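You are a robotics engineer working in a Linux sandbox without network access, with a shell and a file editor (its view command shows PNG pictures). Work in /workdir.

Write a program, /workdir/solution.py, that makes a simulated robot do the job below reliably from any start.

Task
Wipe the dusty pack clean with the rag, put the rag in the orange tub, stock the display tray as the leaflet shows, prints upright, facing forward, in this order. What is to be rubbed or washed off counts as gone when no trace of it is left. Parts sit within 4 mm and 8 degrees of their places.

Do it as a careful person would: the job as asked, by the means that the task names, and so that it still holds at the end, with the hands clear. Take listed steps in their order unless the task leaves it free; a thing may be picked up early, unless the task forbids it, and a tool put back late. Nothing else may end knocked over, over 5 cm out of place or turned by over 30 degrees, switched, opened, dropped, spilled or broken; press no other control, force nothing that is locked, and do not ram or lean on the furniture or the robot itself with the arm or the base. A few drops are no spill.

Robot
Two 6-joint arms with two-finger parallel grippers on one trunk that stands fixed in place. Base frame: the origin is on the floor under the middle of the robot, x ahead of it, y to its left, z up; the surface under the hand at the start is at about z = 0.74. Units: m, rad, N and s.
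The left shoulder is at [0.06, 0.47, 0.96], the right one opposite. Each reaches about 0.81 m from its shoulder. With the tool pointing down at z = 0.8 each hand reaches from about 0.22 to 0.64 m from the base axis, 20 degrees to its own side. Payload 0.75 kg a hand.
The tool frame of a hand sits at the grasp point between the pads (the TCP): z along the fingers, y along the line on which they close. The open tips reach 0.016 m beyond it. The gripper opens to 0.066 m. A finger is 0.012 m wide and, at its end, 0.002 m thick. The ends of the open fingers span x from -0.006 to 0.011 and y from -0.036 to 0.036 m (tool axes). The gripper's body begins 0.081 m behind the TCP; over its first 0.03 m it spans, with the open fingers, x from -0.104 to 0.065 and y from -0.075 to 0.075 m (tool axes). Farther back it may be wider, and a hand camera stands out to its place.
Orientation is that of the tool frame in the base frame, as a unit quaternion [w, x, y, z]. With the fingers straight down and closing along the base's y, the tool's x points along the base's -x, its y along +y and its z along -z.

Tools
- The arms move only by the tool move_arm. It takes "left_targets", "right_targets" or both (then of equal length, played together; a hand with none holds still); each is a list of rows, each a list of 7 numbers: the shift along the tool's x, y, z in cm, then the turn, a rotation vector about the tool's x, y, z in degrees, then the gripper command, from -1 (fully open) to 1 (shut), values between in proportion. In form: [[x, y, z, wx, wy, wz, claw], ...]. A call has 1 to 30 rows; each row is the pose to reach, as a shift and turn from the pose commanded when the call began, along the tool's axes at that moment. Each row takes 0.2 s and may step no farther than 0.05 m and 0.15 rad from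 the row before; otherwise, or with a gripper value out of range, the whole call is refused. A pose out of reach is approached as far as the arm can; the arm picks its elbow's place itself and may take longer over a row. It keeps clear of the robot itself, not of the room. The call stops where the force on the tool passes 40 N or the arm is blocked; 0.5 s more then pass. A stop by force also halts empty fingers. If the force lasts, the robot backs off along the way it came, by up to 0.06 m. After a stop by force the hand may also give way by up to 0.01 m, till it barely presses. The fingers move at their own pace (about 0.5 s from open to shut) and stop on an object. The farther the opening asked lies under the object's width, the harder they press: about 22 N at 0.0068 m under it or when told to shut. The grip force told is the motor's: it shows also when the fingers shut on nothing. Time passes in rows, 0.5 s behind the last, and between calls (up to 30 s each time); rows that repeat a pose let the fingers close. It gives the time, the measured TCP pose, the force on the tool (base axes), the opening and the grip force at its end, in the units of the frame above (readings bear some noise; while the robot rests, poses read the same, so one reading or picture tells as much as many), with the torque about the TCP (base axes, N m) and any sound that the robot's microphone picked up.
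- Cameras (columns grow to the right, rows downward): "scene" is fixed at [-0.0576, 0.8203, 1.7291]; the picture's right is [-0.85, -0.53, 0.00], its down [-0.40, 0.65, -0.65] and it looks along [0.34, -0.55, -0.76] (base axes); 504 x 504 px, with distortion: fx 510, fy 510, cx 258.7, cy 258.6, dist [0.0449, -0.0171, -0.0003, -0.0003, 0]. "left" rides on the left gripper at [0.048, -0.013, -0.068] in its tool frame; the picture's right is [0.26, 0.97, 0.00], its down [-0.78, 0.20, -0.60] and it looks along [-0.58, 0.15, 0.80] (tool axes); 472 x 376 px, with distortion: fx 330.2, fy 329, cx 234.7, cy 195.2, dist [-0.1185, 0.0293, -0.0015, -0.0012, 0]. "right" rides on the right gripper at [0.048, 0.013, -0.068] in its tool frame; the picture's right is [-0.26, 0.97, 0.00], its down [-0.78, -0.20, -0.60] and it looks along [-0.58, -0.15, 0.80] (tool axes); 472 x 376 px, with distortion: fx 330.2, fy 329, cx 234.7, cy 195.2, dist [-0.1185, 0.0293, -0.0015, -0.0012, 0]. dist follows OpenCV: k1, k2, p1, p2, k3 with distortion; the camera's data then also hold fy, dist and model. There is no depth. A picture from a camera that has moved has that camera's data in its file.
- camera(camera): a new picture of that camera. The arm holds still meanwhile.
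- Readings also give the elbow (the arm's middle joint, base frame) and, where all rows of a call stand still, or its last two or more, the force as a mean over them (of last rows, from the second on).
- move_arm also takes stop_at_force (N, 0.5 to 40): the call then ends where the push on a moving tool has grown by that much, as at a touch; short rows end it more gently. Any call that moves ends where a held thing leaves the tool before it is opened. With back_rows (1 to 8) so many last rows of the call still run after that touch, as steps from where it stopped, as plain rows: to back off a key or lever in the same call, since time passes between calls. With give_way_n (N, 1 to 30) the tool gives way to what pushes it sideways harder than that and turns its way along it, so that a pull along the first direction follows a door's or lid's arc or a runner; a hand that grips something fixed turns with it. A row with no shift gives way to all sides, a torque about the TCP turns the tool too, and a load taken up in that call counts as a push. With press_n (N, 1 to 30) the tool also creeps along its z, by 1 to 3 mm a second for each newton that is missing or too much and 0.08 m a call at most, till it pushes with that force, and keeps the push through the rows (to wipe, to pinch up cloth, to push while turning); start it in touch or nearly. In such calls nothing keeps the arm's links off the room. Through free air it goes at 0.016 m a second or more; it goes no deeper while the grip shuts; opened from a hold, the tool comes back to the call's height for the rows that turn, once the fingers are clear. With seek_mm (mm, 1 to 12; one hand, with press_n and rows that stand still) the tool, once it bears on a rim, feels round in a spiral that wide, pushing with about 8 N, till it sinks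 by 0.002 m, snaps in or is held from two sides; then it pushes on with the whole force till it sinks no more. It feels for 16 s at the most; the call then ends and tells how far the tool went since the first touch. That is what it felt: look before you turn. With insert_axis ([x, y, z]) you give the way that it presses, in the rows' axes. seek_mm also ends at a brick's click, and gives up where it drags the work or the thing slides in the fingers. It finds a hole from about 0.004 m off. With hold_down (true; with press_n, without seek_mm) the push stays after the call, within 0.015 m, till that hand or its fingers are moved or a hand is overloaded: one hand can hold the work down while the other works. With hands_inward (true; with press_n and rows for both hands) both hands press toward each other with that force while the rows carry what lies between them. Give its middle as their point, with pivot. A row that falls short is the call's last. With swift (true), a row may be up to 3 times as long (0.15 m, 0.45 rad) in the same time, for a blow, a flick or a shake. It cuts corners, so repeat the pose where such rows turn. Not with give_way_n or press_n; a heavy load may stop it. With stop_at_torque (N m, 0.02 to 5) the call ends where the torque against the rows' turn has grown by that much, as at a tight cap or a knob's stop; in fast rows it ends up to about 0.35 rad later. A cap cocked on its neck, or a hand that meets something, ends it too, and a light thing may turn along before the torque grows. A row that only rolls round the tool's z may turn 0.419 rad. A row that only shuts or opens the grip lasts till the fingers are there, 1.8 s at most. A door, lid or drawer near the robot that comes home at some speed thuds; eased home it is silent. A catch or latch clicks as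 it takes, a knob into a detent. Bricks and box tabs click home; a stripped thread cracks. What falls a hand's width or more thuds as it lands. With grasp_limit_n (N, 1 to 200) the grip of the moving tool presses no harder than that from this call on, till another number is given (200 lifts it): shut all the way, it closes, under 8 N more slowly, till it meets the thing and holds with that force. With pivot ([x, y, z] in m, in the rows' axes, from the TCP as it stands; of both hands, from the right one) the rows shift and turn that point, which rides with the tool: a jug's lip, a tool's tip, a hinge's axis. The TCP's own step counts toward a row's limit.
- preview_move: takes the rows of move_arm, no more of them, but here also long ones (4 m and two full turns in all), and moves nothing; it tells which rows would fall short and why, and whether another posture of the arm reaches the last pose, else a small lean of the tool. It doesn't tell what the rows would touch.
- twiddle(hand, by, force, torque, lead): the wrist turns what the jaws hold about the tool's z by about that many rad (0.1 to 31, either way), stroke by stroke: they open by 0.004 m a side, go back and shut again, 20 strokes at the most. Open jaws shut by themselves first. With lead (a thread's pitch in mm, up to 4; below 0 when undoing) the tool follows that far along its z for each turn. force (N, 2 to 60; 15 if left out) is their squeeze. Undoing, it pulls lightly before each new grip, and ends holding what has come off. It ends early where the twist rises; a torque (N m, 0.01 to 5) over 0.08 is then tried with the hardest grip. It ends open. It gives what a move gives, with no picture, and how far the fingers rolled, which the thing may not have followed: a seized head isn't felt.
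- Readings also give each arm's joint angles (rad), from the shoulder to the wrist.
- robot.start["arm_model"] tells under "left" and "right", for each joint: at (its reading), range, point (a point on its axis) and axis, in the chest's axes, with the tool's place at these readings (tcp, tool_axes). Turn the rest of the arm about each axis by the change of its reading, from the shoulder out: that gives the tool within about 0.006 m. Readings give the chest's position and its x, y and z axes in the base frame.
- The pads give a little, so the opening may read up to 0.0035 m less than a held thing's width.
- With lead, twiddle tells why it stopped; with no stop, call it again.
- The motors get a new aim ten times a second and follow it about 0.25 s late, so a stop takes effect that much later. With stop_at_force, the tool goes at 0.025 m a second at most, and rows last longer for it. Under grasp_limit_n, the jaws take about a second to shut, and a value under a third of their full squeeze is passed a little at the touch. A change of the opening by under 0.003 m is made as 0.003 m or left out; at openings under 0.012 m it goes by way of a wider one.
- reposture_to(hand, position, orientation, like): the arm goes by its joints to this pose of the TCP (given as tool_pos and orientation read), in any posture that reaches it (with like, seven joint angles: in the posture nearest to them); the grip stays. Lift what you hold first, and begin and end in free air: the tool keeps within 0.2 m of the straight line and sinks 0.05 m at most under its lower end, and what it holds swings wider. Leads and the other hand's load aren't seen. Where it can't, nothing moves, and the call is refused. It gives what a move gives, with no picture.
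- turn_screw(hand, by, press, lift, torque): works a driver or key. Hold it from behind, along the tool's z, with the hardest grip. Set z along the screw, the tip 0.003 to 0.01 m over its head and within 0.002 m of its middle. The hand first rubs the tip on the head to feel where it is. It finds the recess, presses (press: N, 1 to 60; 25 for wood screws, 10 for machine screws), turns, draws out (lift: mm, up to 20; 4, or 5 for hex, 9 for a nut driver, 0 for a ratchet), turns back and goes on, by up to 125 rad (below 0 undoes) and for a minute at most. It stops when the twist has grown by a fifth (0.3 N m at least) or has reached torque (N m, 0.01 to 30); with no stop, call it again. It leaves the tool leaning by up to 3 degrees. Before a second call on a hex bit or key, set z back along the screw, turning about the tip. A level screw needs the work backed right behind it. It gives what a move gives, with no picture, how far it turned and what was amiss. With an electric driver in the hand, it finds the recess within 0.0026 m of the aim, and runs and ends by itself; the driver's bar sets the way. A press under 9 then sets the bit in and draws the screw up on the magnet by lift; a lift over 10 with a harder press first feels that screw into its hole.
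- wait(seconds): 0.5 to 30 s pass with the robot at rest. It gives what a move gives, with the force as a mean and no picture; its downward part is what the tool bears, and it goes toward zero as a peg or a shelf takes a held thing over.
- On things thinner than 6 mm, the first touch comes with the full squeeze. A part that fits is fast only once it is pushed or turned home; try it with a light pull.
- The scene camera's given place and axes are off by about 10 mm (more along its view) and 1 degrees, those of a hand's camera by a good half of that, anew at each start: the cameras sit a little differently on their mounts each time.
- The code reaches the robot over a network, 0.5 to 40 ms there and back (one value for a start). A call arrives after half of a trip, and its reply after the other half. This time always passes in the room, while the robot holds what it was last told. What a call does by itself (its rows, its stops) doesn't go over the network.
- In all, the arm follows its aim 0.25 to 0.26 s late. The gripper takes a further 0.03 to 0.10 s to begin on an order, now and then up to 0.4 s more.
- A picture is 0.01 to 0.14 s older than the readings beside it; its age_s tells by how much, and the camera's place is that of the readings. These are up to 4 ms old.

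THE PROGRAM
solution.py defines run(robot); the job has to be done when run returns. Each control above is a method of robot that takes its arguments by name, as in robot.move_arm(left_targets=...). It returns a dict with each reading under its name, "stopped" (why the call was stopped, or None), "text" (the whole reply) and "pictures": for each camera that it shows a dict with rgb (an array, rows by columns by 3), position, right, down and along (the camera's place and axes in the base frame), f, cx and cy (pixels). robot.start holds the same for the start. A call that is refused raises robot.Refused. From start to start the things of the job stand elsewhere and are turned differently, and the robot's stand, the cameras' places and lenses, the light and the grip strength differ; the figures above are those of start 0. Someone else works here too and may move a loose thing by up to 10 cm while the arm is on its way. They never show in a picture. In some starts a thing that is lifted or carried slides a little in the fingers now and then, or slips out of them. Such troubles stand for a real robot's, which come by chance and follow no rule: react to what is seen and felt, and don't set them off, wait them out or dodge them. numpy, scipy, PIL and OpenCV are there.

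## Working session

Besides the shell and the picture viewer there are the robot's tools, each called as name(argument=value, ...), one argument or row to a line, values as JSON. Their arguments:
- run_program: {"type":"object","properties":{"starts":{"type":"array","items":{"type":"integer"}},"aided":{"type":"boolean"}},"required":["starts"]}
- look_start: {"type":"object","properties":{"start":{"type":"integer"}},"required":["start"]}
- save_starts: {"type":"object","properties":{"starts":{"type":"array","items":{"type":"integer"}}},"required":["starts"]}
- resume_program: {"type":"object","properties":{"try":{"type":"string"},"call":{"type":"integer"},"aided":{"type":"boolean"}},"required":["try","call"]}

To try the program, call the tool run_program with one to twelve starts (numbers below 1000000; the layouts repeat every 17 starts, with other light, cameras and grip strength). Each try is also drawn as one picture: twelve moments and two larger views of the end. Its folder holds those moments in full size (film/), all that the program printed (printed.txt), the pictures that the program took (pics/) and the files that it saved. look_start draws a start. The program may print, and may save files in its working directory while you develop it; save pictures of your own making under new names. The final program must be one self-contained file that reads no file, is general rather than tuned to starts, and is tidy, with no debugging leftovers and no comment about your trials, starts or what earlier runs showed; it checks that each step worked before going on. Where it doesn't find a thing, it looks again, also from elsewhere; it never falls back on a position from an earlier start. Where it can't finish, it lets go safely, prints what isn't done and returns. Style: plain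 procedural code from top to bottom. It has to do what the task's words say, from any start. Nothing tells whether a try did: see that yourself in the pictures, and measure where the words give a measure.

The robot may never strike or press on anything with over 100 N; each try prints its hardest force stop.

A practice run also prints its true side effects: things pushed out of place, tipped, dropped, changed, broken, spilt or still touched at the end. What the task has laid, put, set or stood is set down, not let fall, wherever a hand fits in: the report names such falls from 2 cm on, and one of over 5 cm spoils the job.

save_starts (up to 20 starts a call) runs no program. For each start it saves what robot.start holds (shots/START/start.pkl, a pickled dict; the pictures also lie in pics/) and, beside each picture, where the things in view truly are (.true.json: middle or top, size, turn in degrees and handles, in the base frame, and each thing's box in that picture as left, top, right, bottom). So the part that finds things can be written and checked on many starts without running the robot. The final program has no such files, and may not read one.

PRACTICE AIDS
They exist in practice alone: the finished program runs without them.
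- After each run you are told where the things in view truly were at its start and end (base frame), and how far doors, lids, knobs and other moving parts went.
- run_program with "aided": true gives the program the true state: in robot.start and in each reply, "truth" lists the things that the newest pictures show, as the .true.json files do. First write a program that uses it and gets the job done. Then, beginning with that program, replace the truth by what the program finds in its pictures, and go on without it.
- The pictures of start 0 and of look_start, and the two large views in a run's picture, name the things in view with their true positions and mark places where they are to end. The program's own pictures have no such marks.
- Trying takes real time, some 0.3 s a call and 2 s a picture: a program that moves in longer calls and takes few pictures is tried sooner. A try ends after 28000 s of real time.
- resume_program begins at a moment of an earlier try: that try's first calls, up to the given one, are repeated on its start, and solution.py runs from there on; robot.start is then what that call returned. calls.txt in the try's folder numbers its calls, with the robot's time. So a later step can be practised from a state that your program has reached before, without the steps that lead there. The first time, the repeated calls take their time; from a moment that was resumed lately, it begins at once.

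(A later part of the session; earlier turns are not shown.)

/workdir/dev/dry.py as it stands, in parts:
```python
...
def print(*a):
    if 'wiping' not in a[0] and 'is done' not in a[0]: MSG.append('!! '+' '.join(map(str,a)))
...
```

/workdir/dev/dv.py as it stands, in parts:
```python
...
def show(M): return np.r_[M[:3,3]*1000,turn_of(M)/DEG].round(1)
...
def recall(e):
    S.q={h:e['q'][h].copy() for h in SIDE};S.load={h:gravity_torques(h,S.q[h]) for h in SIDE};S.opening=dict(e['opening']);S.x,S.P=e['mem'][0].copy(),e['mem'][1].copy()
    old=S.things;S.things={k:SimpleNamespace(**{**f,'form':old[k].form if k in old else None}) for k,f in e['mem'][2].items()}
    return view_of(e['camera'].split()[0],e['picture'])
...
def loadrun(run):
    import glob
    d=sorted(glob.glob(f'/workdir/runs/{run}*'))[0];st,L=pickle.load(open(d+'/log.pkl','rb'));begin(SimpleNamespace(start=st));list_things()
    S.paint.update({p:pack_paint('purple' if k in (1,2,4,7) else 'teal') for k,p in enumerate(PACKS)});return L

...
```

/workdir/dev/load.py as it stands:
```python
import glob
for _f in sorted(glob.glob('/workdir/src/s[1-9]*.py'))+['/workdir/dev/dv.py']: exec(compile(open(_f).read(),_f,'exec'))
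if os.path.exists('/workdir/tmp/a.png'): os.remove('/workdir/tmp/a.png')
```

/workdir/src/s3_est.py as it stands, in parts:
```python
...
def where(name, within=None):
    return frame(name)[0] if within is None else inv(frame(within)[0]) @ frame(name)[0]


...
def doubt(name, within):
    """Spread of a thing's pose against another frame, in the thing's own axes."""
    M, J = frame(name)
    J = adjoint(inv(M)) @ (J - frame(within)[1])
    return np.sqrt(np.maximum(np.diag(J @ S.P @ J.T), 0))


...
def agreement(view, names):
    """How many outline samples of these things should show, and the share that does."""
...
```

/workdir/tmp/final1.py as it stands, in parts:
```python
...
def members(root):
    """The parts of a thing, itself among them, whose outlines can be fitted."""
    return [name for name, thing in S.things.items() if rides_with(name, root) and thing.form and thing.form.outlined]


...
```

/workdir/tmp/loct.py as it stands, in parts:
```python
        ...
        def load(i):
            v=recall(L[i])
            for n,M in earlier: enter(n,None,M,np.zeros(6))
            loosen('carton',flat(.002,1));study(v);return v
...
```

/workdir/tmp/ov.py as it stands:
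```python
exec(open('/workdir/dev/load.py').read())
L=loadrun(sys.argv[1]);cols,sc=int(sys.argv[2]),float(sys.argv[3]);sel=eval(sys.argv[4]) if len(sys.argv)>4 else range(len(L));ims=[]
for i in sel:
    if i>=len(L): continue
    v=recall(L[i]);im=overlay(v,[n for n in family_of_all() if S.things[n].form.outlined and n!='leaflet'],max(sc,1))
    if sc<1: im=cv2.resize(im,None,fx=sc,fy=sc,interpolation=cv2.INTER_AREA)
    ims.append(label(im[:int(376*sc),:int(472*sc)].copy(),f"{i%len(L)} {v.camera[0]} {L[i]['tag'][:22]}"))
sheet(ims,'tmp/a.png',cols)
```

```bash
cd /workdir && grep -E "wiped|forget|!!" runs/035_start6009/notes.txt | cut -c1-120; python3 - <<'E'
exec(open('/workdir/dev/load.py').read())
L=loadrun('035_start6009')
for i,e in enumerate(L):
    if i>=19 and e.get('locks'): v=recall(e);print(i,e['camera'][0],e['tag'][:18],e['locks'],show(where('carton'))[[0,1,5]],show(where('tub'))[[0,1]])
for i in (36,43):
    v=recall(L[i]);print(i,agreement(v,members('carton')),doubt('carton',v.camera)*1000,agreement(v,['tub']),agreement(v,['tray']))
E
python3 tmp/ov.py 035_start6009 3 1.3 "[36,37,38,42,43,44]"
```

```text
[128s r216 n37 c78] !! wipe: Moved: carton | op 9.2 65.9
[128s r216 n37 c78] forget carton [533.8 160.7 740.    0.    0.  -86.7] | op 9.2 65.9
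[172s r516 n40 c92] wiped 15.0 12.0 0.22 27.3 | op 8.0 65.9
[188s r631 n41 c97] wiped 37.3 36.3 0.12 3.3 | op 8.0 65.9
[216s r800 n44 c109] !! put_rag_away: Moved: tub | op 65.9 65.9
[216s r800 n44 c109] forget tub [359.6 309.  740.    0.    0.   81.7] | op 65.9 65.9
19 l look<check [('tray', 0), ('tray', 0), ('tray', 0)] [ 520. -110.    0.] [331.1 314.8]
20 r look<find [('tray', 172), ('tray', 0), ('tray', 134), ('tray', 0), ('blue rack', 92), ('purple rack', 0), ('sign', 0), ('tub', 0)] [ 520. -110.    0.] [331.1 314.8]
21 l look<check [('tray', 0), ('tray', 0), ('tray', 0)] [ 520. -110.    0.] [331.1 314.8]
22 r look<find [('tray', 173), ('tray', 0), ('tray', 134), ('tray', 0), ('blue rack', 92), ('purple rack', 0), ('sign', 0), ('tub', 0)] [ 520. -110.    0.] [331.  314.8]
23 l look<check [('tray', 0), ('tray', 0), ('tray', 0)] [ 520. -110.    0.] [331.  314.8]
24 r look<find [('tray', 174), ('tray', 0), ('tray', 135), ('tray', 0), ('blue rack', 90), ('purple rack', 0), ('sign', 0), ('tub', 0)] [ 520. -110.    0.] [331.  314.8]
26 l look<find [('pack 0', 479), ('tray', 0), ('blue rack', 0), ('purple rack', 0), ('sign', 0), ('tub', 0)] [531.7 156.3 -86.2] [329.7 314.7]
27 l look<check [('pack 0', 442), ('tray', 0), ('blue rack', 0), ('purple rack', 0), ('sign', 0), ('tub', 33)] [533.7 160.9 -86.5] [329.8 316.5]
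28 s survey<attempt [('tray', 221), ('blue rack', 197), ('purple rack', 157), ('sign', 0), ('tub', 0), ('pack 0', 0)] [534.1 161.2 -86.5] [330.3 316.9]
29 l look<sort_packs [('pack 0', 476)] [534.  160.8 -86.5] [330.3 316.9]
30 l look<sort_packs [('pack 0', 477)] [533.8 160.7 -86.7] [330.4 317.2]
36 r see_dust<wipe [('pack 0', 0), ('pack 0', 0), ('pack 0', 0)] [533.8 160.7 -86.7] [330.4 317.2]
37 r look<find [('pack 0', 408), ('tray', 57), ('blue rack', 0), ('purple rack', 0), ('sign', 0), ('tub', 0)] [561.4 156.2 -85.9] [329.3 317.6]
38 r see_dust<wipe [('pack 0', 323)] [562.5 157.3 -85.9] [328.9 317.8]
39 r see_dust<wipe [('pack 0', 0), ('pack 0', 354)] [586.6 151.8 -80.5] [327.7 316.4]
40 r see_dust<wipe [('pack 0', 294)] [589.1 149.9 -78.9] [327.6 316.3]
41 r see_dust<wipe [('pack 0', 286)] [591.1 149.2 -78. ] [327.5 316.2]
42 s put_rag_away<attem [('tub', 0), ('tub', 123)] [591.2 149.2 -78. ] [359.6 309. ]
43 l look<rag_in_tub [('tub', 0), ('tub', 0), ('tub', 0)] [591.2 149.2 -78. ] [359.6 309. ]
44 l look<find [('tub', 0)] [591.2 149.2 -78. ] [359.6 309. ]
45 l look<find [('tub', 155), ('tray', 0), ('blue rack', 0), ('purple rack', 0), ('sign', 0), ('pack 0', 0)] [591.3 149.1 -78. ] [326.  317.7]
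36 (443, np.float64(0.16478555304740405)) [ 3.91  4.01  0.93  2.34  2.56 22.14] (39, np.float64(0.28205128205128205)) (72, np.float64(1.0))
43 (7, np.float64(0.2857142857142857)) [2.94 2.83 1.22 3.79 3.72 8.43] (138, np.float64(0.08695652173913043)) (0, np.float64(0.0))
```

View /workdir/tmp/a.png

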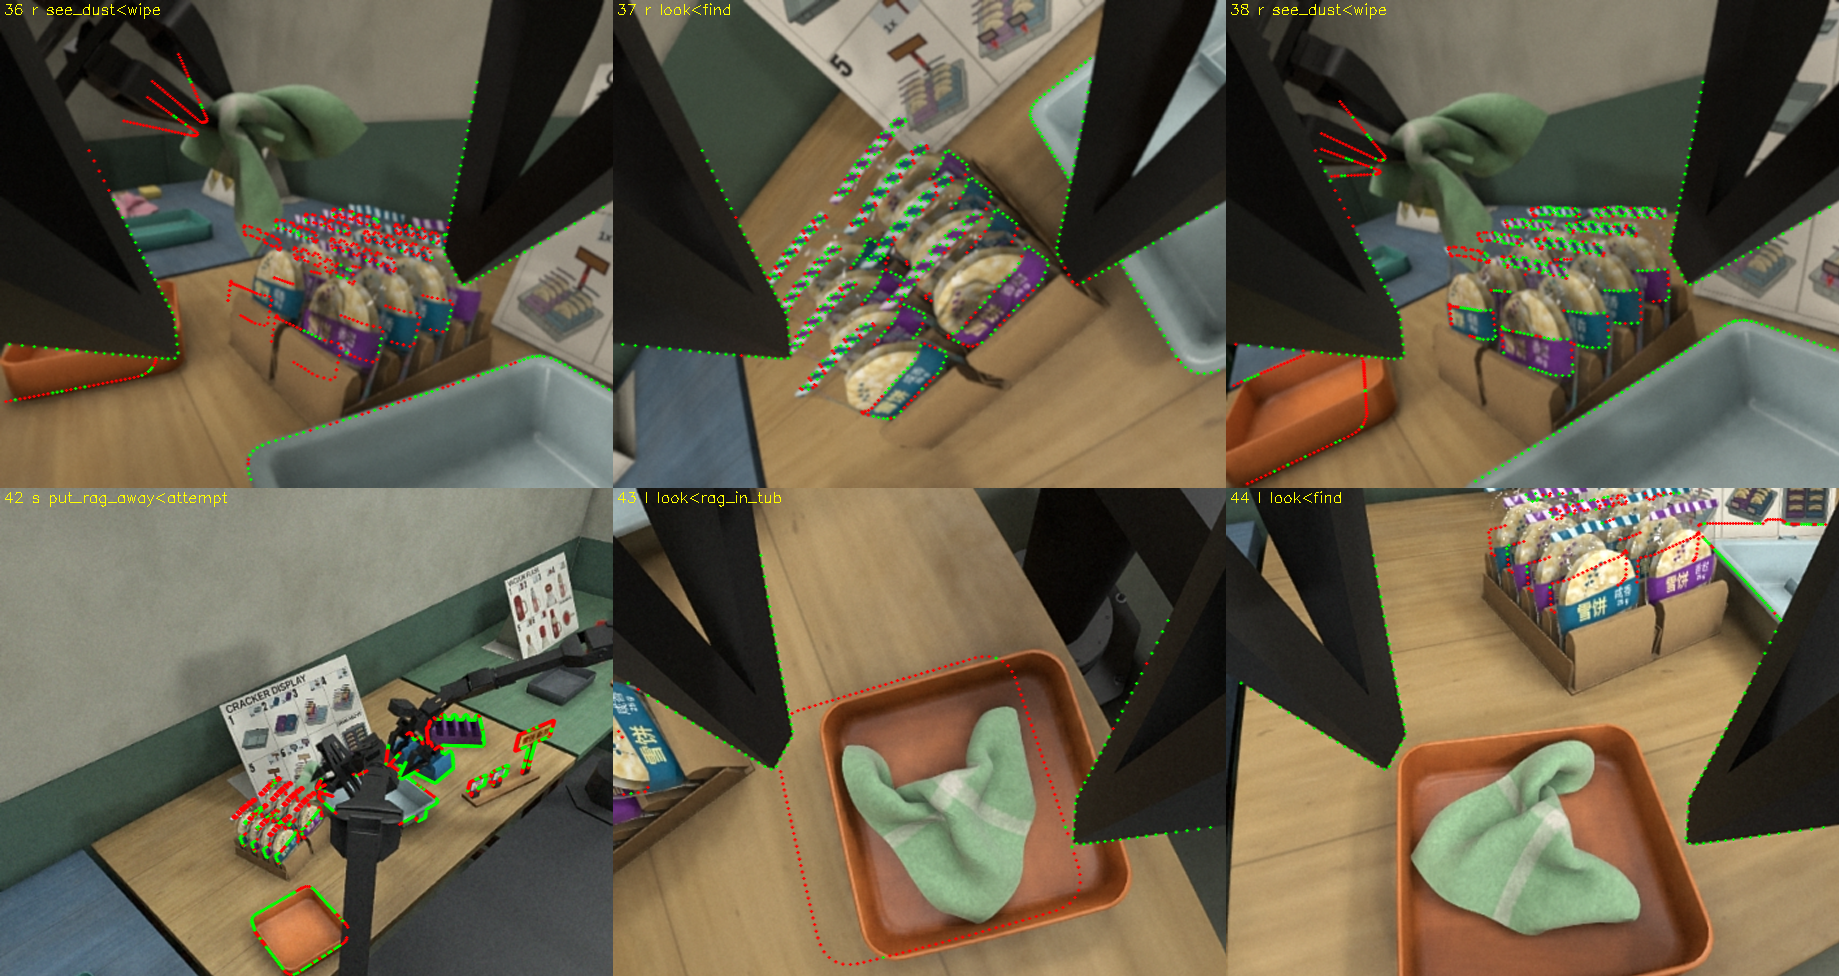

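```bash
cd /workdir; ls; wc -l src/*; cat src/s5_find.py
```

```text
__pycache__
dev
dry.sh
final.sh
mk.sh
mont.py
notes.txt
pics
runs
shots
solution.py
src
start0
tmp
   188 src/s1_geom.py
   162 src/s2_shapes.py
   436 src/s3_est.py
   289 src/s4_motion.py
   272 src/s5_find.py
   298 src/s6_grip.py
   147 src/s7_wipe.py
   371 src/s7z_loose.py
   262 src/s8_stock.py
   119 src/s9_run.py
  2544 total


# ---------------------------------------------------------------- finding the things

ANY_YAW, FACING = np.arange(0, 360, 7.5), np.arange(-135, -44, 3)
STANDING = {  # the hand that looks, from how far, yaws to try, turns that look alike, outline samples needed
    "tray": ("right", 0.33, ANY_YAW, (0, 90, 180, 270), 100),
    "blue rack": ("right", 0.28, ANY_YAW, (0, 180), 70),
    "purple rack": ("right", 0.28, ANY_YAW, (0, 180), 70),
    "block": ("right", 0.3, FACING, (0,), 25),
    "tub": ("left", 0.28, ANY_YAW[:12], (0,), 60),
    "carton": ("left", 0.33, np.arange(-130, -25, 1.5), (0,), 60),
}
PACKS = [f"pack {k}" for k in range(8)]
CARDS = {"sign": (90, 65, 100, 150), "purple ticket": (-100, 28, 25, 60),  # holder's x, half width, plate's bottom, top
         "blue ticket": (-20, 28, 25, 60)}
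INK = {"purple": "purple", "blue": "teal", "sign": "sign"}
TABLE_MIDDLE, TABLE_HALF = (0.52, -0.11), (0.32, 0.6)
SWEEP = {"left": [(0.54, 0.2), (0.35, 0.3), (0.6, 0.42), (0.5, 0.0)],
         "right": [(0.32, -0.42), (0.45, -0.4), (0.48, -0.12), (0.58, -0.4), (0.45, -0.62), (0.33, -0.2)]}
LIKELY = 0.03
TRAY_FLOOR = 0.003
REVERSED = shift(y=0.0082) @ rz(np.pi)


def slot(k, x=0.0):
    """How a pack rests in the k-th slot from the front of a rack, or of the carton's lane at x."""
    return shift(x, 0.036 * k - 0.0444, 0.0622) @ rx(-15.5 * DEG)


def holder(name):
    return shift(CARDS[name][0] / 1000, 0, 0.015)


def enter_in_block(name):
    enter(name, "block", holder(name), spread_of(0.0006, (2, 1, 1.5)))
    S.things[name].form = card_shape("sign" if name == "sign" else "cool", *CARDS[name][1:])


def list_things():
    """Enter every thing of the job with its shape, none of them found yet."""
    holders = [box(x - 12, x + 12, -4, 4, 12, 33) for x, *_ in CARDS.values()]
    forms = {"tray": tray_shape(), "tub": tub_shape(), "leaflet": leaflet_shape(),
             "blue rack": shape("blue", rack_parts()), "purple rack": shape("purple", rack_parts()),
             "block": shape(None, [], [box(-120, 120, -30, 30, 0, 12)] + holders),
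             "carton": shape(None, [], rack_parts(-50) + rack_parts(50))}
    for name, form in forms.items():
        enter(name, None, on_table(*TABLE_MIDDLE, 0), np.zeros(6), form)
    for k, name in enumerate(PACKS):
        enter(name, "carton", slot(k % 4, 0.05 if k > 3 else -0.05),
              spread_of((0.001, 0.0007, 0.0003), (1, 0.3, 0.5)), pack_shape())
    for name, (_, *size) in CARDS.items():
        S.paint[name] = card_paint(*(("red", "yellow") if name == "sign" else (INK[name.split()[0]], "paper")), *size)
        enter_in_block(name)
    for name in forms:
        mark(name, False)


def mark(root, known):
    for name, thing in S.things.items():
        if rides_with(name, root):
            thing.known = known


def members(root):
    """The parts of a thing, itself among them, whose outlines can be fitted."""
    return [name for name, thing in S.things.items() if rides_with(name, root) and thing.form and thing.form.outlined]


def held(hand):
    return [name for name in family(hand) if name not in fingers(hand)] + ["rag"] * (hand == "left" and S.rag_held)


def free_hand(hand):
    return OTHER[hand] if held(hand) else hand


def put(name, x, y, yaw, spread):
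    """Stand a thing on the table, or a rack on the tray's floor."""
    M = on_table(x, y, yaw)
    in_tray = "rack" in name and (abs((inv(where("tray")) @ M)[:2, 3]) < 0.1).all()
    enter(name, None, M @ shift(z=TRAY_FLOOR * in_tray), spread)
    mark(name, True)


def middle_of(name):
    return np.mean([apply(where(member), S.things[member].form.middle) for member in members(name)], 0)


def seek(view, name, reach, yaws, cell):
    """The score, place and yaw of a standing thing's best match in a view."""
    if name == "carton":
        return search(view, name, members(name), reach, yaws * DEG, 0.002)[0]
    return search(view, name, members(name)[:1], reach, yaws * DEG, cell)[0]


def guess(view, name, reach, yaws):
    """Move a lost thing to its likeliest place in this view; gives how likely that is."""
    score, x, y, yaw = seek(view, name, reach, yaws, 0.006)
    if score > LIKELY:
        put(name, x, y, yaw, flat(0.03, 10))
        mark(name, False)
    return score


def relock(view, name, reach, degrees):
    """Fit a standing thing that may have shifted and turned by so much."""
    memory, offsets = remember(), steps_to(reach, 0.002 if reach < 0.03 else 0.004)
    turns = [rz(angle) for angle in steps_to(degrees, 1.5 if reach < 0.03 else 3) * DEG]
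    for D in best_matches(view, name, members(name), turns, grid(offsets, offsets, [0]), 0.002)[:2]:
        M = where(name) @ D
        put(name, *M[:2, 3], yaw_of(M), flat(0.004, 2))
        loosen(S.things[view.camera].parent or view.camera, spread_of(0.001, 0.2))
        for pack in set(members(name)) & set(PACKS):
            loosen(pack, spread_of((0.001, 0.0004, 0.0004), (0.6, 0.3, 0.4)))
        score = lock_on(view, members(name), STANDING[name][4] / 2, [7, 7, 5, 5, 3, 3, 3])
        if score:
            return score
        restore(memory)
    return 0


def acquire(view, name, reach=0.15):
    """Seek a thing round its supposed place, and fit each of the poses that look alike."""
    _, _, yaws, alike, least = STANDING[name]
    if name == "tray" and len(members(name)) > 1:
        return relock(view, name, 0.12, 24)
    _, x, y, yaw = seek(view, name, reach, yaws, 0.003)
    memory, fits = remember(), []
    for turned in alike:
        put(name, x, y, yaw + turned * DEG, flat(0.04, 20))
        spans = [5, 5, 4, 4, 3, 3, 3] if name == "carton" else [14, 14, 10, 10, 7, 7, 5, 5, 3, 3, 3]
        fits.append((lock_on(view, members(name), least, spans) * agreement(view, members(name))[1] ** 2, remember()))
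        restore(memory)
    score, fitted = max(fits, key=lambda fit: fit[0])
    if score:
        restore(fitted)
    return score


def look(hand, name, turned=0, dip=62, farther=1.0, target=None):
    """Aim a hand's camera at a thing, about along its bearing from the shoulder, and take a picture."""
    target = middle_of(name) if target is None else target
    bearing = np.arctan2(*(target - SHOULDER[hand])[1::-1])
    if name == "carton":
        bearing, dip = 0.7 * wrap(yaw_of(where(name)) + np.pi / 2) + (0.8 if hand == "right" else -0.2), dip - 12
    distance = STANDING[name][1] * farther if name in STANDING else 0.28 * farther
    for more, steeper, scale in ((0, 0, 1), (0, -14, 1.1), (0, 15, 1), (25, -5, 1.1), (-25, -5, 1.1), (0, 27, 1.2), (0, -22, 1.4)):
        if aim_camera(hand, target, distance * scale, slant(bearing + (turned + more) * DEG, dip + steeper)):
            break
    return snap(hand)


def tell_front(hand, name):
    """A rack looks much the same from behind: look at it from the side until the lean of its fins is plain."""
    off = np.arctan2(*(middle_of(name) - SHOULDER[hand])[1::-1]) - yaw_of(where(name))
    lead = 0
    for turned in sorted((0, 25, -25, 50, -50), key=lambda turned: abs(turned) / 90 - min(abs(np.cos(off + turned * DEG)), 0.8)):
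        view = look(hand, name, turned, 55)
        memory, here, fits = remember(), where(name), []
        for M in (here, here @ REVERSED):
            put(name, *M[:2, 3], yaw_of(M), flat(0.004, 2))
            loosen(hand, spread_of(0.001, 0.2))
            adjust(view, [name], [10, 7, 7, 5, 5, 3, 3, 3])
            count, share = agreement(view, [name])
            fits.append((share * min(count / 100, 1), share, remember()))
            restore(memory)
        lead += (fits[0][1] - fits[1][1]) * min(fits[0][0], fits[1][0])
        _, share, fitted = fits[int(lead < 0)]
        if share > 0.8:
            restore(fitted)
            lead = abs(lead)
        note("front", name, turned, f"{fits[0][1]:.2f} {fits[1][1]:.2f} {lead:.2f}")
        if lead > 0.12:
            return


def find(name):
    """Find a standing thing afresh: where it was last seen, by the scene camera, or by sweeping the table."""
    hand, yaws, before = free_hand(STANDING[name][0]), STANDING[name][2], where(name)
    hints = ["last seen"] * (name in S.home) + ["scene"] * (name not in ("block", "carton")) + SWEEP[hand]
    if where(hand)[2, 3] < TABLE + 0.2:
        park(hand)
    S.floor = TABLE + 0.15
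    try:
        for hint in hints:
            mark(name, False)
            if hint != "last seen":
                put(name, *(TABLE_MIDDLE if hint == "scene" else hint), -np.pi / 2, flat(0.1, 30))
                mark(name, False)
                view = snap("scene") if hint == "scene" else look(hand, name, 0, 66, 1.3, np.array([*hint, 0.8]))
                if guess(view, name, TABLE_HALF if hint == "scene" else 0.3, yaws) < LIKELY:
                    continue
            for turned in (0, -30, 30):
                view = look(hand, name, turned)
                if acquire(view, name):
                    study(view, [name])
                    if "rack" in name:
                        tell_front(hand, name)
                    S.home[name] = where(name) @ inv(before) @ S.home.get(name, before)
                    return
                if guess(view, name, 0.2, yaws) < LIKELY:
                    break
    finally:
        S.floor = TABLE + 0.15 * (not all(S.things[other].known for other in STANDING))
    put(name, *before[:2, 3], yaw_of(before), flat(0.03, 10))
    mark(name, False)
    raise Trouble(f"the {name} is nowhere to be seen")


def study(view, skip=()):
    """Fit all standing things that show; gives the names of those that fit."""
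    return [name for name in STANDING if name in skip or (S.things[name].known and S.things[name].parent is None
            and lock_on(view, members(name), STANDING[name][4] / 2))]


def check(name, hand=None, turned=0, dip=62):
    """Look at a standing thing, and find it again if it is no longer where it was."""
    if not members(name):
        return
    view = look(hand or free_hand(STANDING[name][0]), name, turned, dip)
    if lock_on(view, members(name), STANDING[name][4] / 2) or relock(view, name, 0.016, 7):
        study(view, [name])
    else:
        find(name)


def find_leaflet(view):
    mark("leaflet", guess(view, "leaflet", TABLE_HALF, FACING) > 0.4)


def mount_camera(hand, pictures):
    """Find from the fingers how a hand's camera sits; they alone are dark in all its pictures."""
    view = view_of(hand, {**pictures[-1], "rgb": np.max([picture["rgb"] for picture in pictures], 0)})
    enter(view.camera, hand, S.mount[hand], np.zeros(6))
    shifts = grid(steps_to(0.027, 0.0015), steps_to(0.018, 0.0015), steps_to(0.027, 0.003))
    D = best_matches(view, hand, fingers(hand), [np.eye(4)], shifts, 0.001)[0]
    enter(view.camera, hand, inv(D) @ S.mount[hand], spread_of((0.004, 0.004, 0.008), 0.4))
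    adjust(view, fingers(hand), [14, 14, 10, 7, 5, 4, 3, 3])
    return agreement(view, fingers(hand))[1] > 0.9


def calibrate():
    """Learn how the hands' cameras sit."""
    start = S.robot.start
    S.floor = TABLE + 0.15
    find_leaflet(view_of("scene", start["pictures"]["scene"]))
    for hand in SIDE:
        take_control(hand)
    for hand in SIDE:
        pictures = [start["pictures"][hand]]
        for turned in (25, -25, 50):
            travel(hand, resting(hand) @ rz(turned * DEG))
            pictures.append(snap(hand).picture)
            if mount_camera(hand, pictures):
                break


def survey():
    """Learn where everything stands, and by that how the joints are off."""
    for name in [name for name in STANDING if not S.things[name].known]:
        if name == "carton":
            park("right")
            for turned, dip in ((0, 55), (-35, 48), (30, 48)):
                check("tray", "left", turned, dip)
        find(name)
        check(name, turned=30, dip=52)
    park("left")
    view = snap("scene")
    if study(view):
        find_leaflet(view)
    S.home = {name: where(name) for name in STANDING}
```

```bash
cd /workdir; cat src/s3_est.py; cat dev/load.py; cat tmp/ov.py
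```

```text
# ---------------------------------------------------------------- what is known of arms and things

def enter(name, parent, M, spread, form=None):
    """Put a frame at M in its parent, with that spread in its 3 shifts and 3 turns."""
    if name not in S.things:
        size = len(S.x)
        S.things[name] = SimpleNamespace(at=slice(size, size + 6), form=form, arm=None)
        S.x, S.P = np.pad(S.x, (0, 6)), np.pad(S.P, (0, 6))
    thing = S.things[name]
    thing.parent, thing.pose, thing.known = parent, M, True
    S.x[thing.at] = S.P[thing.at, :] = S.P[:, thing.at] = 0
    loosen(name, spread)


def loosen(name, spread):
    at = S.things[name].at
    S.P[at, at] += np.diag(np.square(spread))


def spread_of(shifts, degrees):
    return np.r_[np.broadcast_to(shifts, 3), np.broadcast_to(degrees, 3) * DEG]


def flat(distance, degrees):
    return spread_of((distance, distance, 0), (0, 0, degrees))


def frame(name):
    """Pose of a frame, and how it twists in the room with each state of the filter."""
    if name is None:
        return np.eye(4), np.zeros((6, len(S.x)))
    thing = S.things[name]
    M, J = frame(thing.parent)
    if thing.arm:
        flex = S.things[thing.arm + " flex"].at
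        tool, points, axes = chain(thing.arm, S.q[thing.arm] + joint_errors(thing.arm, S.load[thing.arm]))
        axes = axes @ M[:3, :3].T
        J[:, thing.at] = np.vstack([np.cross(apply(M, points), axes).T, axes.T])
        J[:, flex] = J[:, thing.at] * S.load[thing.arm]
        return M @ tool, J
    M = M @ thing.pose @ nudge(S.x[thing.at])
    J[:, thing.at] = adjoint(M)
    return M, J


def where(name, within=None):
    return frame(name)[0] if within is None else inv(frame(within)[0]) @ frame(name)[0]


def joint_errors(hand, load):
    return S.x[S.things[hand + " joints"].at] + S.x[S.things[hand + " flex"].at] * load


def doubt(name, within):
    """Spread of a thing's pose against another frame, in the thing's own axes."""
    M, J = frame(name)
    J = adjoint(inv(M)) @ (J - frame(within)[1])
    return np.sqrt(np.maximum(np.diag(J @ S.P @ J.T), 0))


def hand_to(name, parent, spread):
    """From now on the thing rides with another frame."""
    (M, J), (N, K), thing = frame(name), frame(parent), S.things[name]
    F = np.eye(len(S.x))
    F[thing.at] = adjoint(inv(M)) @ (J - K)
    S.P = F @ S.P @ F.T
    thing.parent, thing.pose, S.x[thing.at] = parent, inv(N) @ M, 0
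    loosen(name, spread)


def rides_with(name, root):
    return name is not None and (name == root or rides_with(S.things[name].parent, root))


def family(root):
    return [name for name, thing in S.things.items() if thing.form and thing.known and rides_with(name, root)]


def note_arm(hand, tool):
    """Take in where the motors say the tool is; part of its error fades as the arm moves."""
    q = solve(hand, tool, S.q[hand])
    if q is not None:
        at, keep = S.things[hand].at, np.exp(-abs(q - S.q[hand]).sum() / 1.0)
        S.x[at] *= keep
        S.P[at, :] *= keep
        S.P[:, at] *= keep
        loosen(hand, spread_of(0.0004, 0.1) * np.sqrt(1 - keep ** 2))
        S.q[hand], S.load[hand] = q, gravity_torques(hand, q)


def note_reply(reply):
    for hand in SIDE:
        note_arm(hand, read_tool(reply, hand))
        S.opening[hand] = reply[hand + "_opening"]
        for side in (-1, 1):
            S.things[f"{hand} finger {side}"].pose = shift(y=side * S.opening[hand] / 2)


def read_tool(reply, hand):
    return pose(reply[hand + "_tool_pos"], from_quaternion(reply[hand + "_orientation"]))


def read_camera(picture):
    u, _, v = np.linalg.svd(np.array([picture["right"], picture["down"], picture["along"]]).T)
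    return pose(picture["position"], u @ v)


def begin(robot):
    start = robot.start
    S.robot, S.things, S.x, S.P = robot, {}, np.zeros(0), np.zeros((0, 0))
    S.rough_cast = {camera: rough_cast(picture) for camera, picture in start["pictures"].items()}
    S.cast = dict(S.rough_cast)
    S.q, S.load, S.opening, S.wide, S.mount, S.floor = {}, {}, {}, {}, {}, TABLE
    S.rag_held, S.home, S.paint, S.tumbled, S.tried = False, {}, {}, set(), []
    S.goal, S.aim, S.heading, S.trim, S.grip, S.adrift = {}, {}, {}, {}, dict.fromkeys(SIDE, 0.066), set()
    enter("stand", None, np.eye(4), np.zeros(6), stand_shape())
    enter("scene camera", None, read_camera(start["pictures"]["scene"]), spread_of((0.01, 0.01, 0.02), 1))
    for hand in SIDE:
        S.q[hand] = np.delete(start[hand + "_joint angles"], 2)
        S.mount[hand] = inv(read_tool(start, hand)) @ read_camera(start["pictures"][hand])
        enter(hand + " base", None, np.eye(4), spread_of(0.005, 0.25))
        enter(hand + " flex", None, np.eye(4), np.array([0, 1.5, 1.5, 5, 5, 0]) / 1000)
        enter(hand + " joints", hand + " base", np.eye(4), np.array([1, 1, 1, 3, 3, 3]) * DEG)
        S.things[hand + " joints"].arm = hand
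        enter(hand, hand + " joints", np.eye(4), spread_of(0.0004, 0.1))
        enter(hand + " camera", hand, S.mount[hand], spread_of((0.004, 0.004, 0.008), 0.5))
        for side in (-1, 1):
            enter(f"{hand} finger {side}", hand, np.eye(4), np.zeros(6), shape("black", *finger_parts(side), step=2))
    note_reply(start)


# ---------------------------------------------------------------- pictures

BLOOM = 0.35  # pixels by which all edges of a thing may seem to lie too far out or in


def filled_in(mask):
    return cv2.morphologyEx(mask, cv2.MORPH_CLOSE, np.ones((7, 7), np.uint8))


def hues(rgb):
    """How much bluer than red, and how much greener than both, these colours are."""
    logs = np.log(rgb + 6)
    return logs[..., 2] - logs[..., 0], logs[..., 1] - (logs[..., 0] + logs[..., 2]) / 2


def rough_cast(picture):
    """A camera's colour cast as the robot's own dark grey parts show it; the table's wood refines that."""
    rgb = cv2.GaussianBlur(picture["rgb"].astype(np.float32), (0, 0), 2)
    return np.median(hues(rgb[abs(rgb.max(2) - 40) < 25]), axis=1) + (0.04, -0.015)


def view_of(camera, picture):
    """A picture with its lens and, for each colour, how much every pixel has of it."""
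    rgb = picture["rgb"].astype(np.float32)
    soft = cv2.GaussianBlur(rgb, (0, 0), 0.7)
    (blue, green), bright, rough = hues(soft), soft.max(2), S.rough_cast[camera]
    wood = (abs(blue - rough[0] + 0.5) < 0.18) & (abs(green - rough[1] - 0.075) < 0.05) & (bright > 110)
    if wood.mean() > 0.05:
        S.cast[camera] = np.median(blue[wood]) + 0.5, np.median(green[wood]) - 0.075
    blue, green = blue - S.cast[camera][0], green - S.cast[camera][1]
    colours = {
        "black": ramp(bright, 95, 45),
        "grey": ramp(blue, -0.15, 0.0) * ramp(blue, 0.6, 0.45) * ramp(abs(green - 0.04), 0.14, 0.1) * ramp(bright, 70, 100),
        "white": ramp(abs(blue + 0.07), 0.2, 0.13) * ramp(abs(green), 0.14, 0.08) * ramp(bright, 90, 120),
        "blue": ramp(blue - np.interp(bright, (30, 50, 95, 135), (0.5, 0, 0, 0.6)), -0.22, 0.08) * ramp(green, -0.15, -0.05),
        "cool": ramp(blue, -0.36, -0.14) * ramp(bright, 35, 55),
        "purple": ramp(green, -0.1, -0.3) * ramp(blue, -0.45, -0.2),
        "red": ramp(green, -0.12, -0.3) * ramp(blue, -0.4, -0.7),
        "yellow": ramp(green, 0.18, 0.27) * ramp(blue, -0.4, -0.7),
        "orange": ramp(blue, -0.62, -0.8) * ramp(green, -0.25, -0.15) * ramp(green, 0.1, 0.05),
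        "green": ramp(green, 0.09, 0.16) * ramp(abs(blue + 0.05), 0.35, 0.25) * ramp(bright, 60, 90),
        "label": ramp(blue, 0.2, 0.0) * ramp(green, -0.16, -0.06) * ramp(bright, 35, 55),
        "teal": ramp(blue, 0.28, 0.55) * ramp(green, -0.1, 0.05),
        "pale": ramp(blue / 2 + green, -0.16, -0.1) * ramp(blue, -0.02, -0.1) * ramp(bright, 60, 90),
    }
    robot = ramp(bright, 95, 75) * ramp(abs(blue), 0.35, 0.25) * ramp(abs(green), 0.16, 0.1)
    colours["sign"] = filled_in(np.maximum(colours["red"], colours["yellow"]))
    colours["print"] = np.maximum(colours["teal"], colours["purple"])
    colours["paper"] = colours["label"] * ramp(blue, -0.4, -0.28) * (1 - robot)
    return SimpleNamespace(camera=camera + " camera", picture=picture, rgb=rgb, colours=colours, robot=robot,
                           covered=cv2.erode(cv2.blur(robot, (3, 3)), np.ones((5, 5))),
                           light=cv2.GaussianBlur((rgb / 255) ** 2.2, (0, 0), 0.7), size=np.array(rgb.shape[1::-1]))


def snap(camera):
    picture = S.robot.camera(camera=camera)["pictures"][camera]
    if camera in SIDE:
        note_arm(camera, read_camera(picture) @ inv(S.mount[camera]))
    return view_of(camera, picture)


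def pixels(view, X):
    """Where points, given in the camera's frame, show; far outside if they do not."""
    p = view.picture
    x, y = np.moveaxis(X[..., :2] / np.maximum(X[..., 2:], 0.005), -1, 0)
    x, y = np.clip(x, -1.5, 1.5), np.clip(y, -1.5, 1.5)
    r = np.minimum(x * x + y * y, 1.5)
    k1, k2, p1, p2, k3 = p.get("dist", np.zeros(5))
    gain = 1 + r * (k1 + r * (k2 + r * k3))
    return np.stack([p["f"] * (x * gain + 2 * p1 * x * y + p2 * (r + 2 * x * x)) + p["cx"],
                     p.get("fy", p["f"]) * (y * gain + p1 * (r + 2 * y * y) + 2 * p2 * x * y) + p["cy"]], -1)


def in_picture(view, uv, margin=0):
    return ((uv >= margin) & (uv <= view.size - 1 - margin)).all(-1)


def sample(image, uv):
    return cv2.remap(image, uv.astype(np.float32), None, cv2.INTER_LINEAR, borderMode=cv2.BORDER_REPLICATE)


def first_hits(planes, eye, rays):
    """For each ray, at what multiple of it the first of the convex parts is met."""
    gap = -(planes[..., :3] @ eye + planes[..., 3])
    rate = (rays @ planes[..., :3].reshape(-1, 3).T).reshape(len(rays), *gap.shape) + 1e-12
    t = gap / rate
    enters, leaves = np.where(rate < 0, t, -np.inf).max(2), np.where(rate > 0, t, np.inf).min(2)
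    return np.where((enters < leaves) & (leaves > 0), enters, np.inf).min(1)


def hidden(view, X, skip=()):
    """Which points of the room the known things hide from the camera."""
    eye = where(view.camera)[:3, 3]
    rays, covered = X - eye, np.zeros(len(X), bool)
    for name in family_of_all():
        if name not in skip:
            M, form = where(name), S.things[name].form
            near = norm(np.cross(unit(rays), apply(M, form.middle) - eye), axis=1) < form.radius
            if near.any():
                reach = first_hits(form.hiding, apply(inv(M), eye), rays[near] @ M[:3, :3])
                covered[near] |= reach < 1 - 0.001 / norm(rays[near], axis=1)
    return covered


def family_of_all():
    return [name for name, thing in S.things.items() if thing.form and thing.known]


def outline(view, name):
    """The samples of a thing's outline that should show, with their outward directions."""
    form, M, C = S.things[name].form, where(name), where(view.camera)
    eye = apply(inv(M), C[:3, 3])
    rays = form.points - eye
    keep = ((form.face1 * rays).sum(1) < 0) != ((form.face2 * rays).sum(1) < 0)
    uv = pixels(view, apply(inv(C) @ M, form.points))
    keep &= in_picture(view, uv, 3)
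    if form.colour != "black":
        keep &= sample(view.covered, uv[None])[0] < 0.8
    if form.printed:
        keep &= abs(unit(rays)[:, 1]) > 0.3
    index = np.nonzero(keep)[0]
    rays, far = rays[index], norm(rays[index], axis=1)
    out = unit(np.cross(form.along[index], rays))
    out *= np.sign((out * (form.face1 + form.face2)[index]).sum(1))[:, None]
    keep = first_hits(form.planes, eye, rays) > 1 - 0.0004 / far
    for angle in (0.002, 0.008):
        keep &= np.isinf(first_hits(form.planes[:len(form.outlined)], eye, rays + out * far[:, None] * angle))
    index, out, far = index[keep], out[keep], far[keep, None]
    keep = np.ones(len(index), bool)
    for angle in (-0.008, 0.008):
        keep &= ~hidden(view, apply(M, form.points[index] + out * far * angle), [name])
    return form.points[index[keep]], form.along[index[keep]], out[keep]


def find_edges(view, name, samples, span):
    """Look along each sample's normal for the rim of the thing's colour.

    Gives the normals, how far out the rim lies in pixels, and how clear it is."""
    points, along, out = samples
    to_camera = where(name, view.camera)
    uv, ahead, beside = pixels(view, apply(to_camera, [points, points + along * 1e-4, points + out * 1e-4]))
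    normal = unit((ahead - uv)[:, ::-1] * (1, -1))
    normal *= np.sign((normal * (beside - uv)).sum(1))[:, None]
    steps = np.arange(-span - 3, span + 3.1, 0.5)
    line = uv[:, None] + steps[:, None] * normal[:, None]
    has, light = sample(view.colours[S.things[name].form.colour], line), sample(view.light, line)
    slope = norm(light[:, 7:-5] - light[:, 5:-7], axis=2) + 1e-6
    drop = np.clip(np.maximum(has[:, :-12], has[:, 3:-9]) - np.minimum(has[:, 12:], has[:, 9:-3]), 0, 1)
    if span <= 3:
        contrast = slope / (norm(light[:, 6:-6], axis=2) + 0.03)
        drop = np.maximum(drop, 0.5 * has[:, 2:-10] * ramp(contrast, 0.05, 0.12))
    drop *= in_picture(view, line[:, 6:-6], 2)
    steps, row = steps[6:-6], np.arange(len(uv))[:, None]
    best = (drop ** 2 * np.sqrt(slope / slope.max(1, keepdims=True)) * np.exp(-0.5 * (steps / span) ** 2)).argmax(1)
    clear, best = drop[row[:, 0], best], best.astype(float)
    for _ in range(2):
        around = np.clip(best.round().astype(int)[:, None] + np.arange(-3, 4), 0, len(steps) - 1)
        weight = (slope[row, around] / slope[row, around].max(1, keepdims=True)) ** 3
        best = (weight * around).sum(1) / weight.sum(1)
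    return normal, steps[0] + best / 2, np.where(clear > 0.3, clear, 0)


def adjust(view, names, spans):
    """Correct the filter so that the outlines of these things lie on the picture's edges.

    Gives how surprising the correction was, as a squared number of spreads."""
    before, size = S.x.copy(), len(S.x)
    for k, span in enumerate(spans):
        if k == 0 or (span != spans[k - 1] and spans[k - 1] > 4):
            samples = {name: outline(view, name) for name in names}
        C, K = frame(view.camera)
        H, pull = np.zeros((size, size)), np.zeros(size)
        for name in names:
            if len(samples[name][0]):
                M, J = frame(name)
                normal, offset, clear = find_edges(view, name, samples[name], span)
                X = apply(inv(C) @ M, samples[name][0])
                slope = np.c_[normal, -(normal * X[:, :2]).sum(1) / X[:, 2]] * view.picture["f"] / X[:, 2:]
                slope = slope @ (inv(M) @ C)[:3, :3].T
                rows = np.c_[slope, np.cross(samples[name][0], slope), np.ones(len(X))]
                noise = max(0.7, span / 4)
                weight = clear / noise ** 2 / (1 + (offset / noise) ** 2)
                h, g = rows.T @ (rows * weight[:, None]), rows.T @ (weight * offset)
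                floor = inv(np.eye(7) + h @ np.diag(np.r_[spread_of(0.0001, 0.05), BLOOM] ** 2))[:6]
                J = adjoint(inv(M)) @ (J - K)
                H += J.T @ floor @ h[:, :6] @ J
                pull += J.T @ floor @ g
        gain = inv(np.eye(size) + H @ S.P)
        force = gain @ (pull + H @ (S.x - before))
        S.x = before + S.P @ force
    S.P = S.P @ gain
    S.P = (S.P + S.P.T) / 2
    return force @ (S.x - before)


def agreement(view, names):
    """How many outline samples of these things should show, and the share that does."""
    fits = [np.zeros(0)]
    for name in names:
        samples = outline(view, name)
        if len(samples[0]):
            _, offset, clear = find_edges(view, name, samples, 3)
            slack = S.things[name].form.slack * view.picture["f"] / norm(where(name, view.camera)[:3, 3])
            fits.append((clear > 0) & (abs(offset) < 1.2 + slack))
    fits = np.concatenate(fits)
    return len(fits), fits.sum() / max(len(fits), 1)


def remember():
    return S.x.copy(), S.P.copy(), {name: dict(vars(thing)) for name, thing in S.things.items()}


def restore(memory):
    S.x, S.P = memory[0].copy(), memory[1].copy()
    for name, fields in memory[2].items():
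        vars(S.things[name]).update(fields)


def spans_for(view, names):
    """Search widths in pixels, from what is in doubt down to the finest."""
    widest = 0
    for name in names:
        spread, form = doubt(name, view.camera), S.things[name].form
        far = max(norm(apply(where(name, view.camera), form.middle)), 0.08)
        lever = norm(form.middle) + form.radius / 2
        widest = max(widest, 2.5 * (spread[:3].max() + lever * spread[3:].max()) * view.picture["f"] / far)
    return [span for span in (40, 40, 28, 20, 14, 10, 10, 7, 5, 5) if span < widest + 3] + [3, 3, 3]


def lock_on(view, names, least, spans=None):
    """Fit these things' outlines, and keep the result only if the picture bears it out."""
    memory = remember()
    surprise = adjust(view, names, spans or spans_for(view, names))
    count, share = agreement(view, names)
    if count >= least and share >= 0.64 and surprise < 30 + 3 * len(names):
        return count * share
    restore(memory)
    return 0


def holds_true(view, names, least):
    """Whether the picture bears out these things' poses as they stand."""
    count, share = agreement(view, names)
    return count >= least and share > 0.7


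def grid(*axes):
    return np.stack(np.meshgrid(*axes), -1).reshape(-1, len(axes))


def steps_to(reach, step):
    return np.arange(-round(reach / step), round(reach / step) + 1) * step


def best_matches(view, root, names, turns, shifts, width):
    """Turns and shifts in the root's frame, ranked by how well the things' colours then end at their outlines."""
    to_camera, sides, found = where(root, view.camera), [], []
    for name in names:
        points, _, out = outline(view, name)
        sides += [(view.colours[S.things[name].form.colour], sign, apply(where(name, root), points - sign * width * out))
                  for sign in (-1, 1) if len(points)]
    for R in turns if sides else ():
        score = sum(sign * sample(colour, pixels(view, apply(to_camera, apply(R, X) + shifts[:, None]))).sum(1)
                    for colour, sign, X in sides)
        found.append((score.max(), pose(shifts[score.argmax()]) @ R))
    return [D for _, D in sorted(found, key=lambda entry: -entry[0])]


def search(view, name, names, reach, yaws, cell):
    """The best places and yaws of a standing thing, by the colours of its members' silhouettes."""
    root, C = where(name), where(view.camera)
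    eye, steps, found = C[:3, 3], np.round(np.broadcast_to(reach, 2) / cell).astype(int), []
    upright = on_table(*root[:2, 3], 0)
    layers = []
    for member in names:
        form, inside = S.things[member].form, where(member, name)
        corners = [apply(inside, part) for part in form.sought]
        height = TABLE + np.vstack(corners)[:, 2].mean()
        half = int((1.15 * norm(np.vstack(corners)[:, :2], axis=1).max() + 0.04) / cell)
        gx, gy = np.meshgrid(*(np.arange(-n - half, n + half + 1) * cell for n in steps), indexing="ij")
        X = np.stack([gx + root[0, 3], gy + root[1, 3], np.full(gx.shape, height)], -1)
        uv = pixels(view, apply(inv(C), X))
        has = sample(view.colours[form.colour], uv) * in_picture(view, uv)
        lacks = (1 - has) * (1 - sample(view.robot, uv)) * in_picture(view, uv)
        layers.append((corners, height, half, has.astype(np.float32), (has - form.strict * lacks).astype(np.float32)))
    for yaw in yaws:
        score = 0
        for corners, height, half, has, evidence in layers:
            mask = np.zeros((2 * half + 1, 2 * half + 1), np.uint8)
            for part in corners:
                rays = apply(upright @ rz(yaw), part) - eye
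                spots = (eye + rays * (height - eye[2]) / np.minimum(rays[:, 2:], -0.02) - root[:3, 3]) / cell + half
                cv2.fillConvexPoly(mask, cv2.convexHull((spots[:, 1::-1] * 16).astype(np.int32)), 1, shift=4)
            ring = cv2.dilate(mask, np.ones((7, 7), np.uint8)) - cv2.dilate(mask, np.ones((3, 3), np.uint8))
            score += (cv2.matchTemplate(evidence, mask.astype(np.float32), cv2.TM_CCORR)
                      - form.apart * cv2.matchTemplate(has, ring.astype(np.float32), cv2.TM_CCORR)) / max(mask.sum(), 1)
        spot = np.unravel_index(score.argmax(), score.shape)
        found.append((score.max() / len(layers), *(root[:2, 3] + (np.array(spot) - steps) * cell), yaw))
    return sorted(found, reverse=True)


def fingers(hand):
    return [f"{hand} finger {side}" for side in (-1, 1)]

import glob
for _f in sorted(glob.glob('/workdir/src/s[1-9]*.py'))+['/workdir/dev/dv.py']: exec(compile(open(_f).read(),_f,'exec'))
if os.path.exists('/workdir/tmp/a.png'): os.remove('/workdir/tmp/a.png')
exec(open('/workdir/dev/load.py').read())
L=loadrun(sys.argv[1]);cols,sc=int(sys.argv[2]),float(sys.argv[3]);sel=eval(sys.argv[4]) if len(sys.argv)>4 else range(len(L));ims=[]
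for i in sel:
    if i>=len(L): continue
    v=recall(L[i]);im=overlay(v,[n for n in family_of_all() if S.things[n].form.outlined and n!='leaflet'],max(sc,1))
    if sc<1: im=cv2.resize(im,None,fx=sc,fy=sc,interpolation=cv2.INTER_AREA)
    ims.append(label(im[:int(376*sc),:int(472*sc)].copy(),f"{i%len(L)} {v.camera[0]} {L[i]['tag'][:22]}"))
sheet(ims,'tmp/a.png',cols)
```

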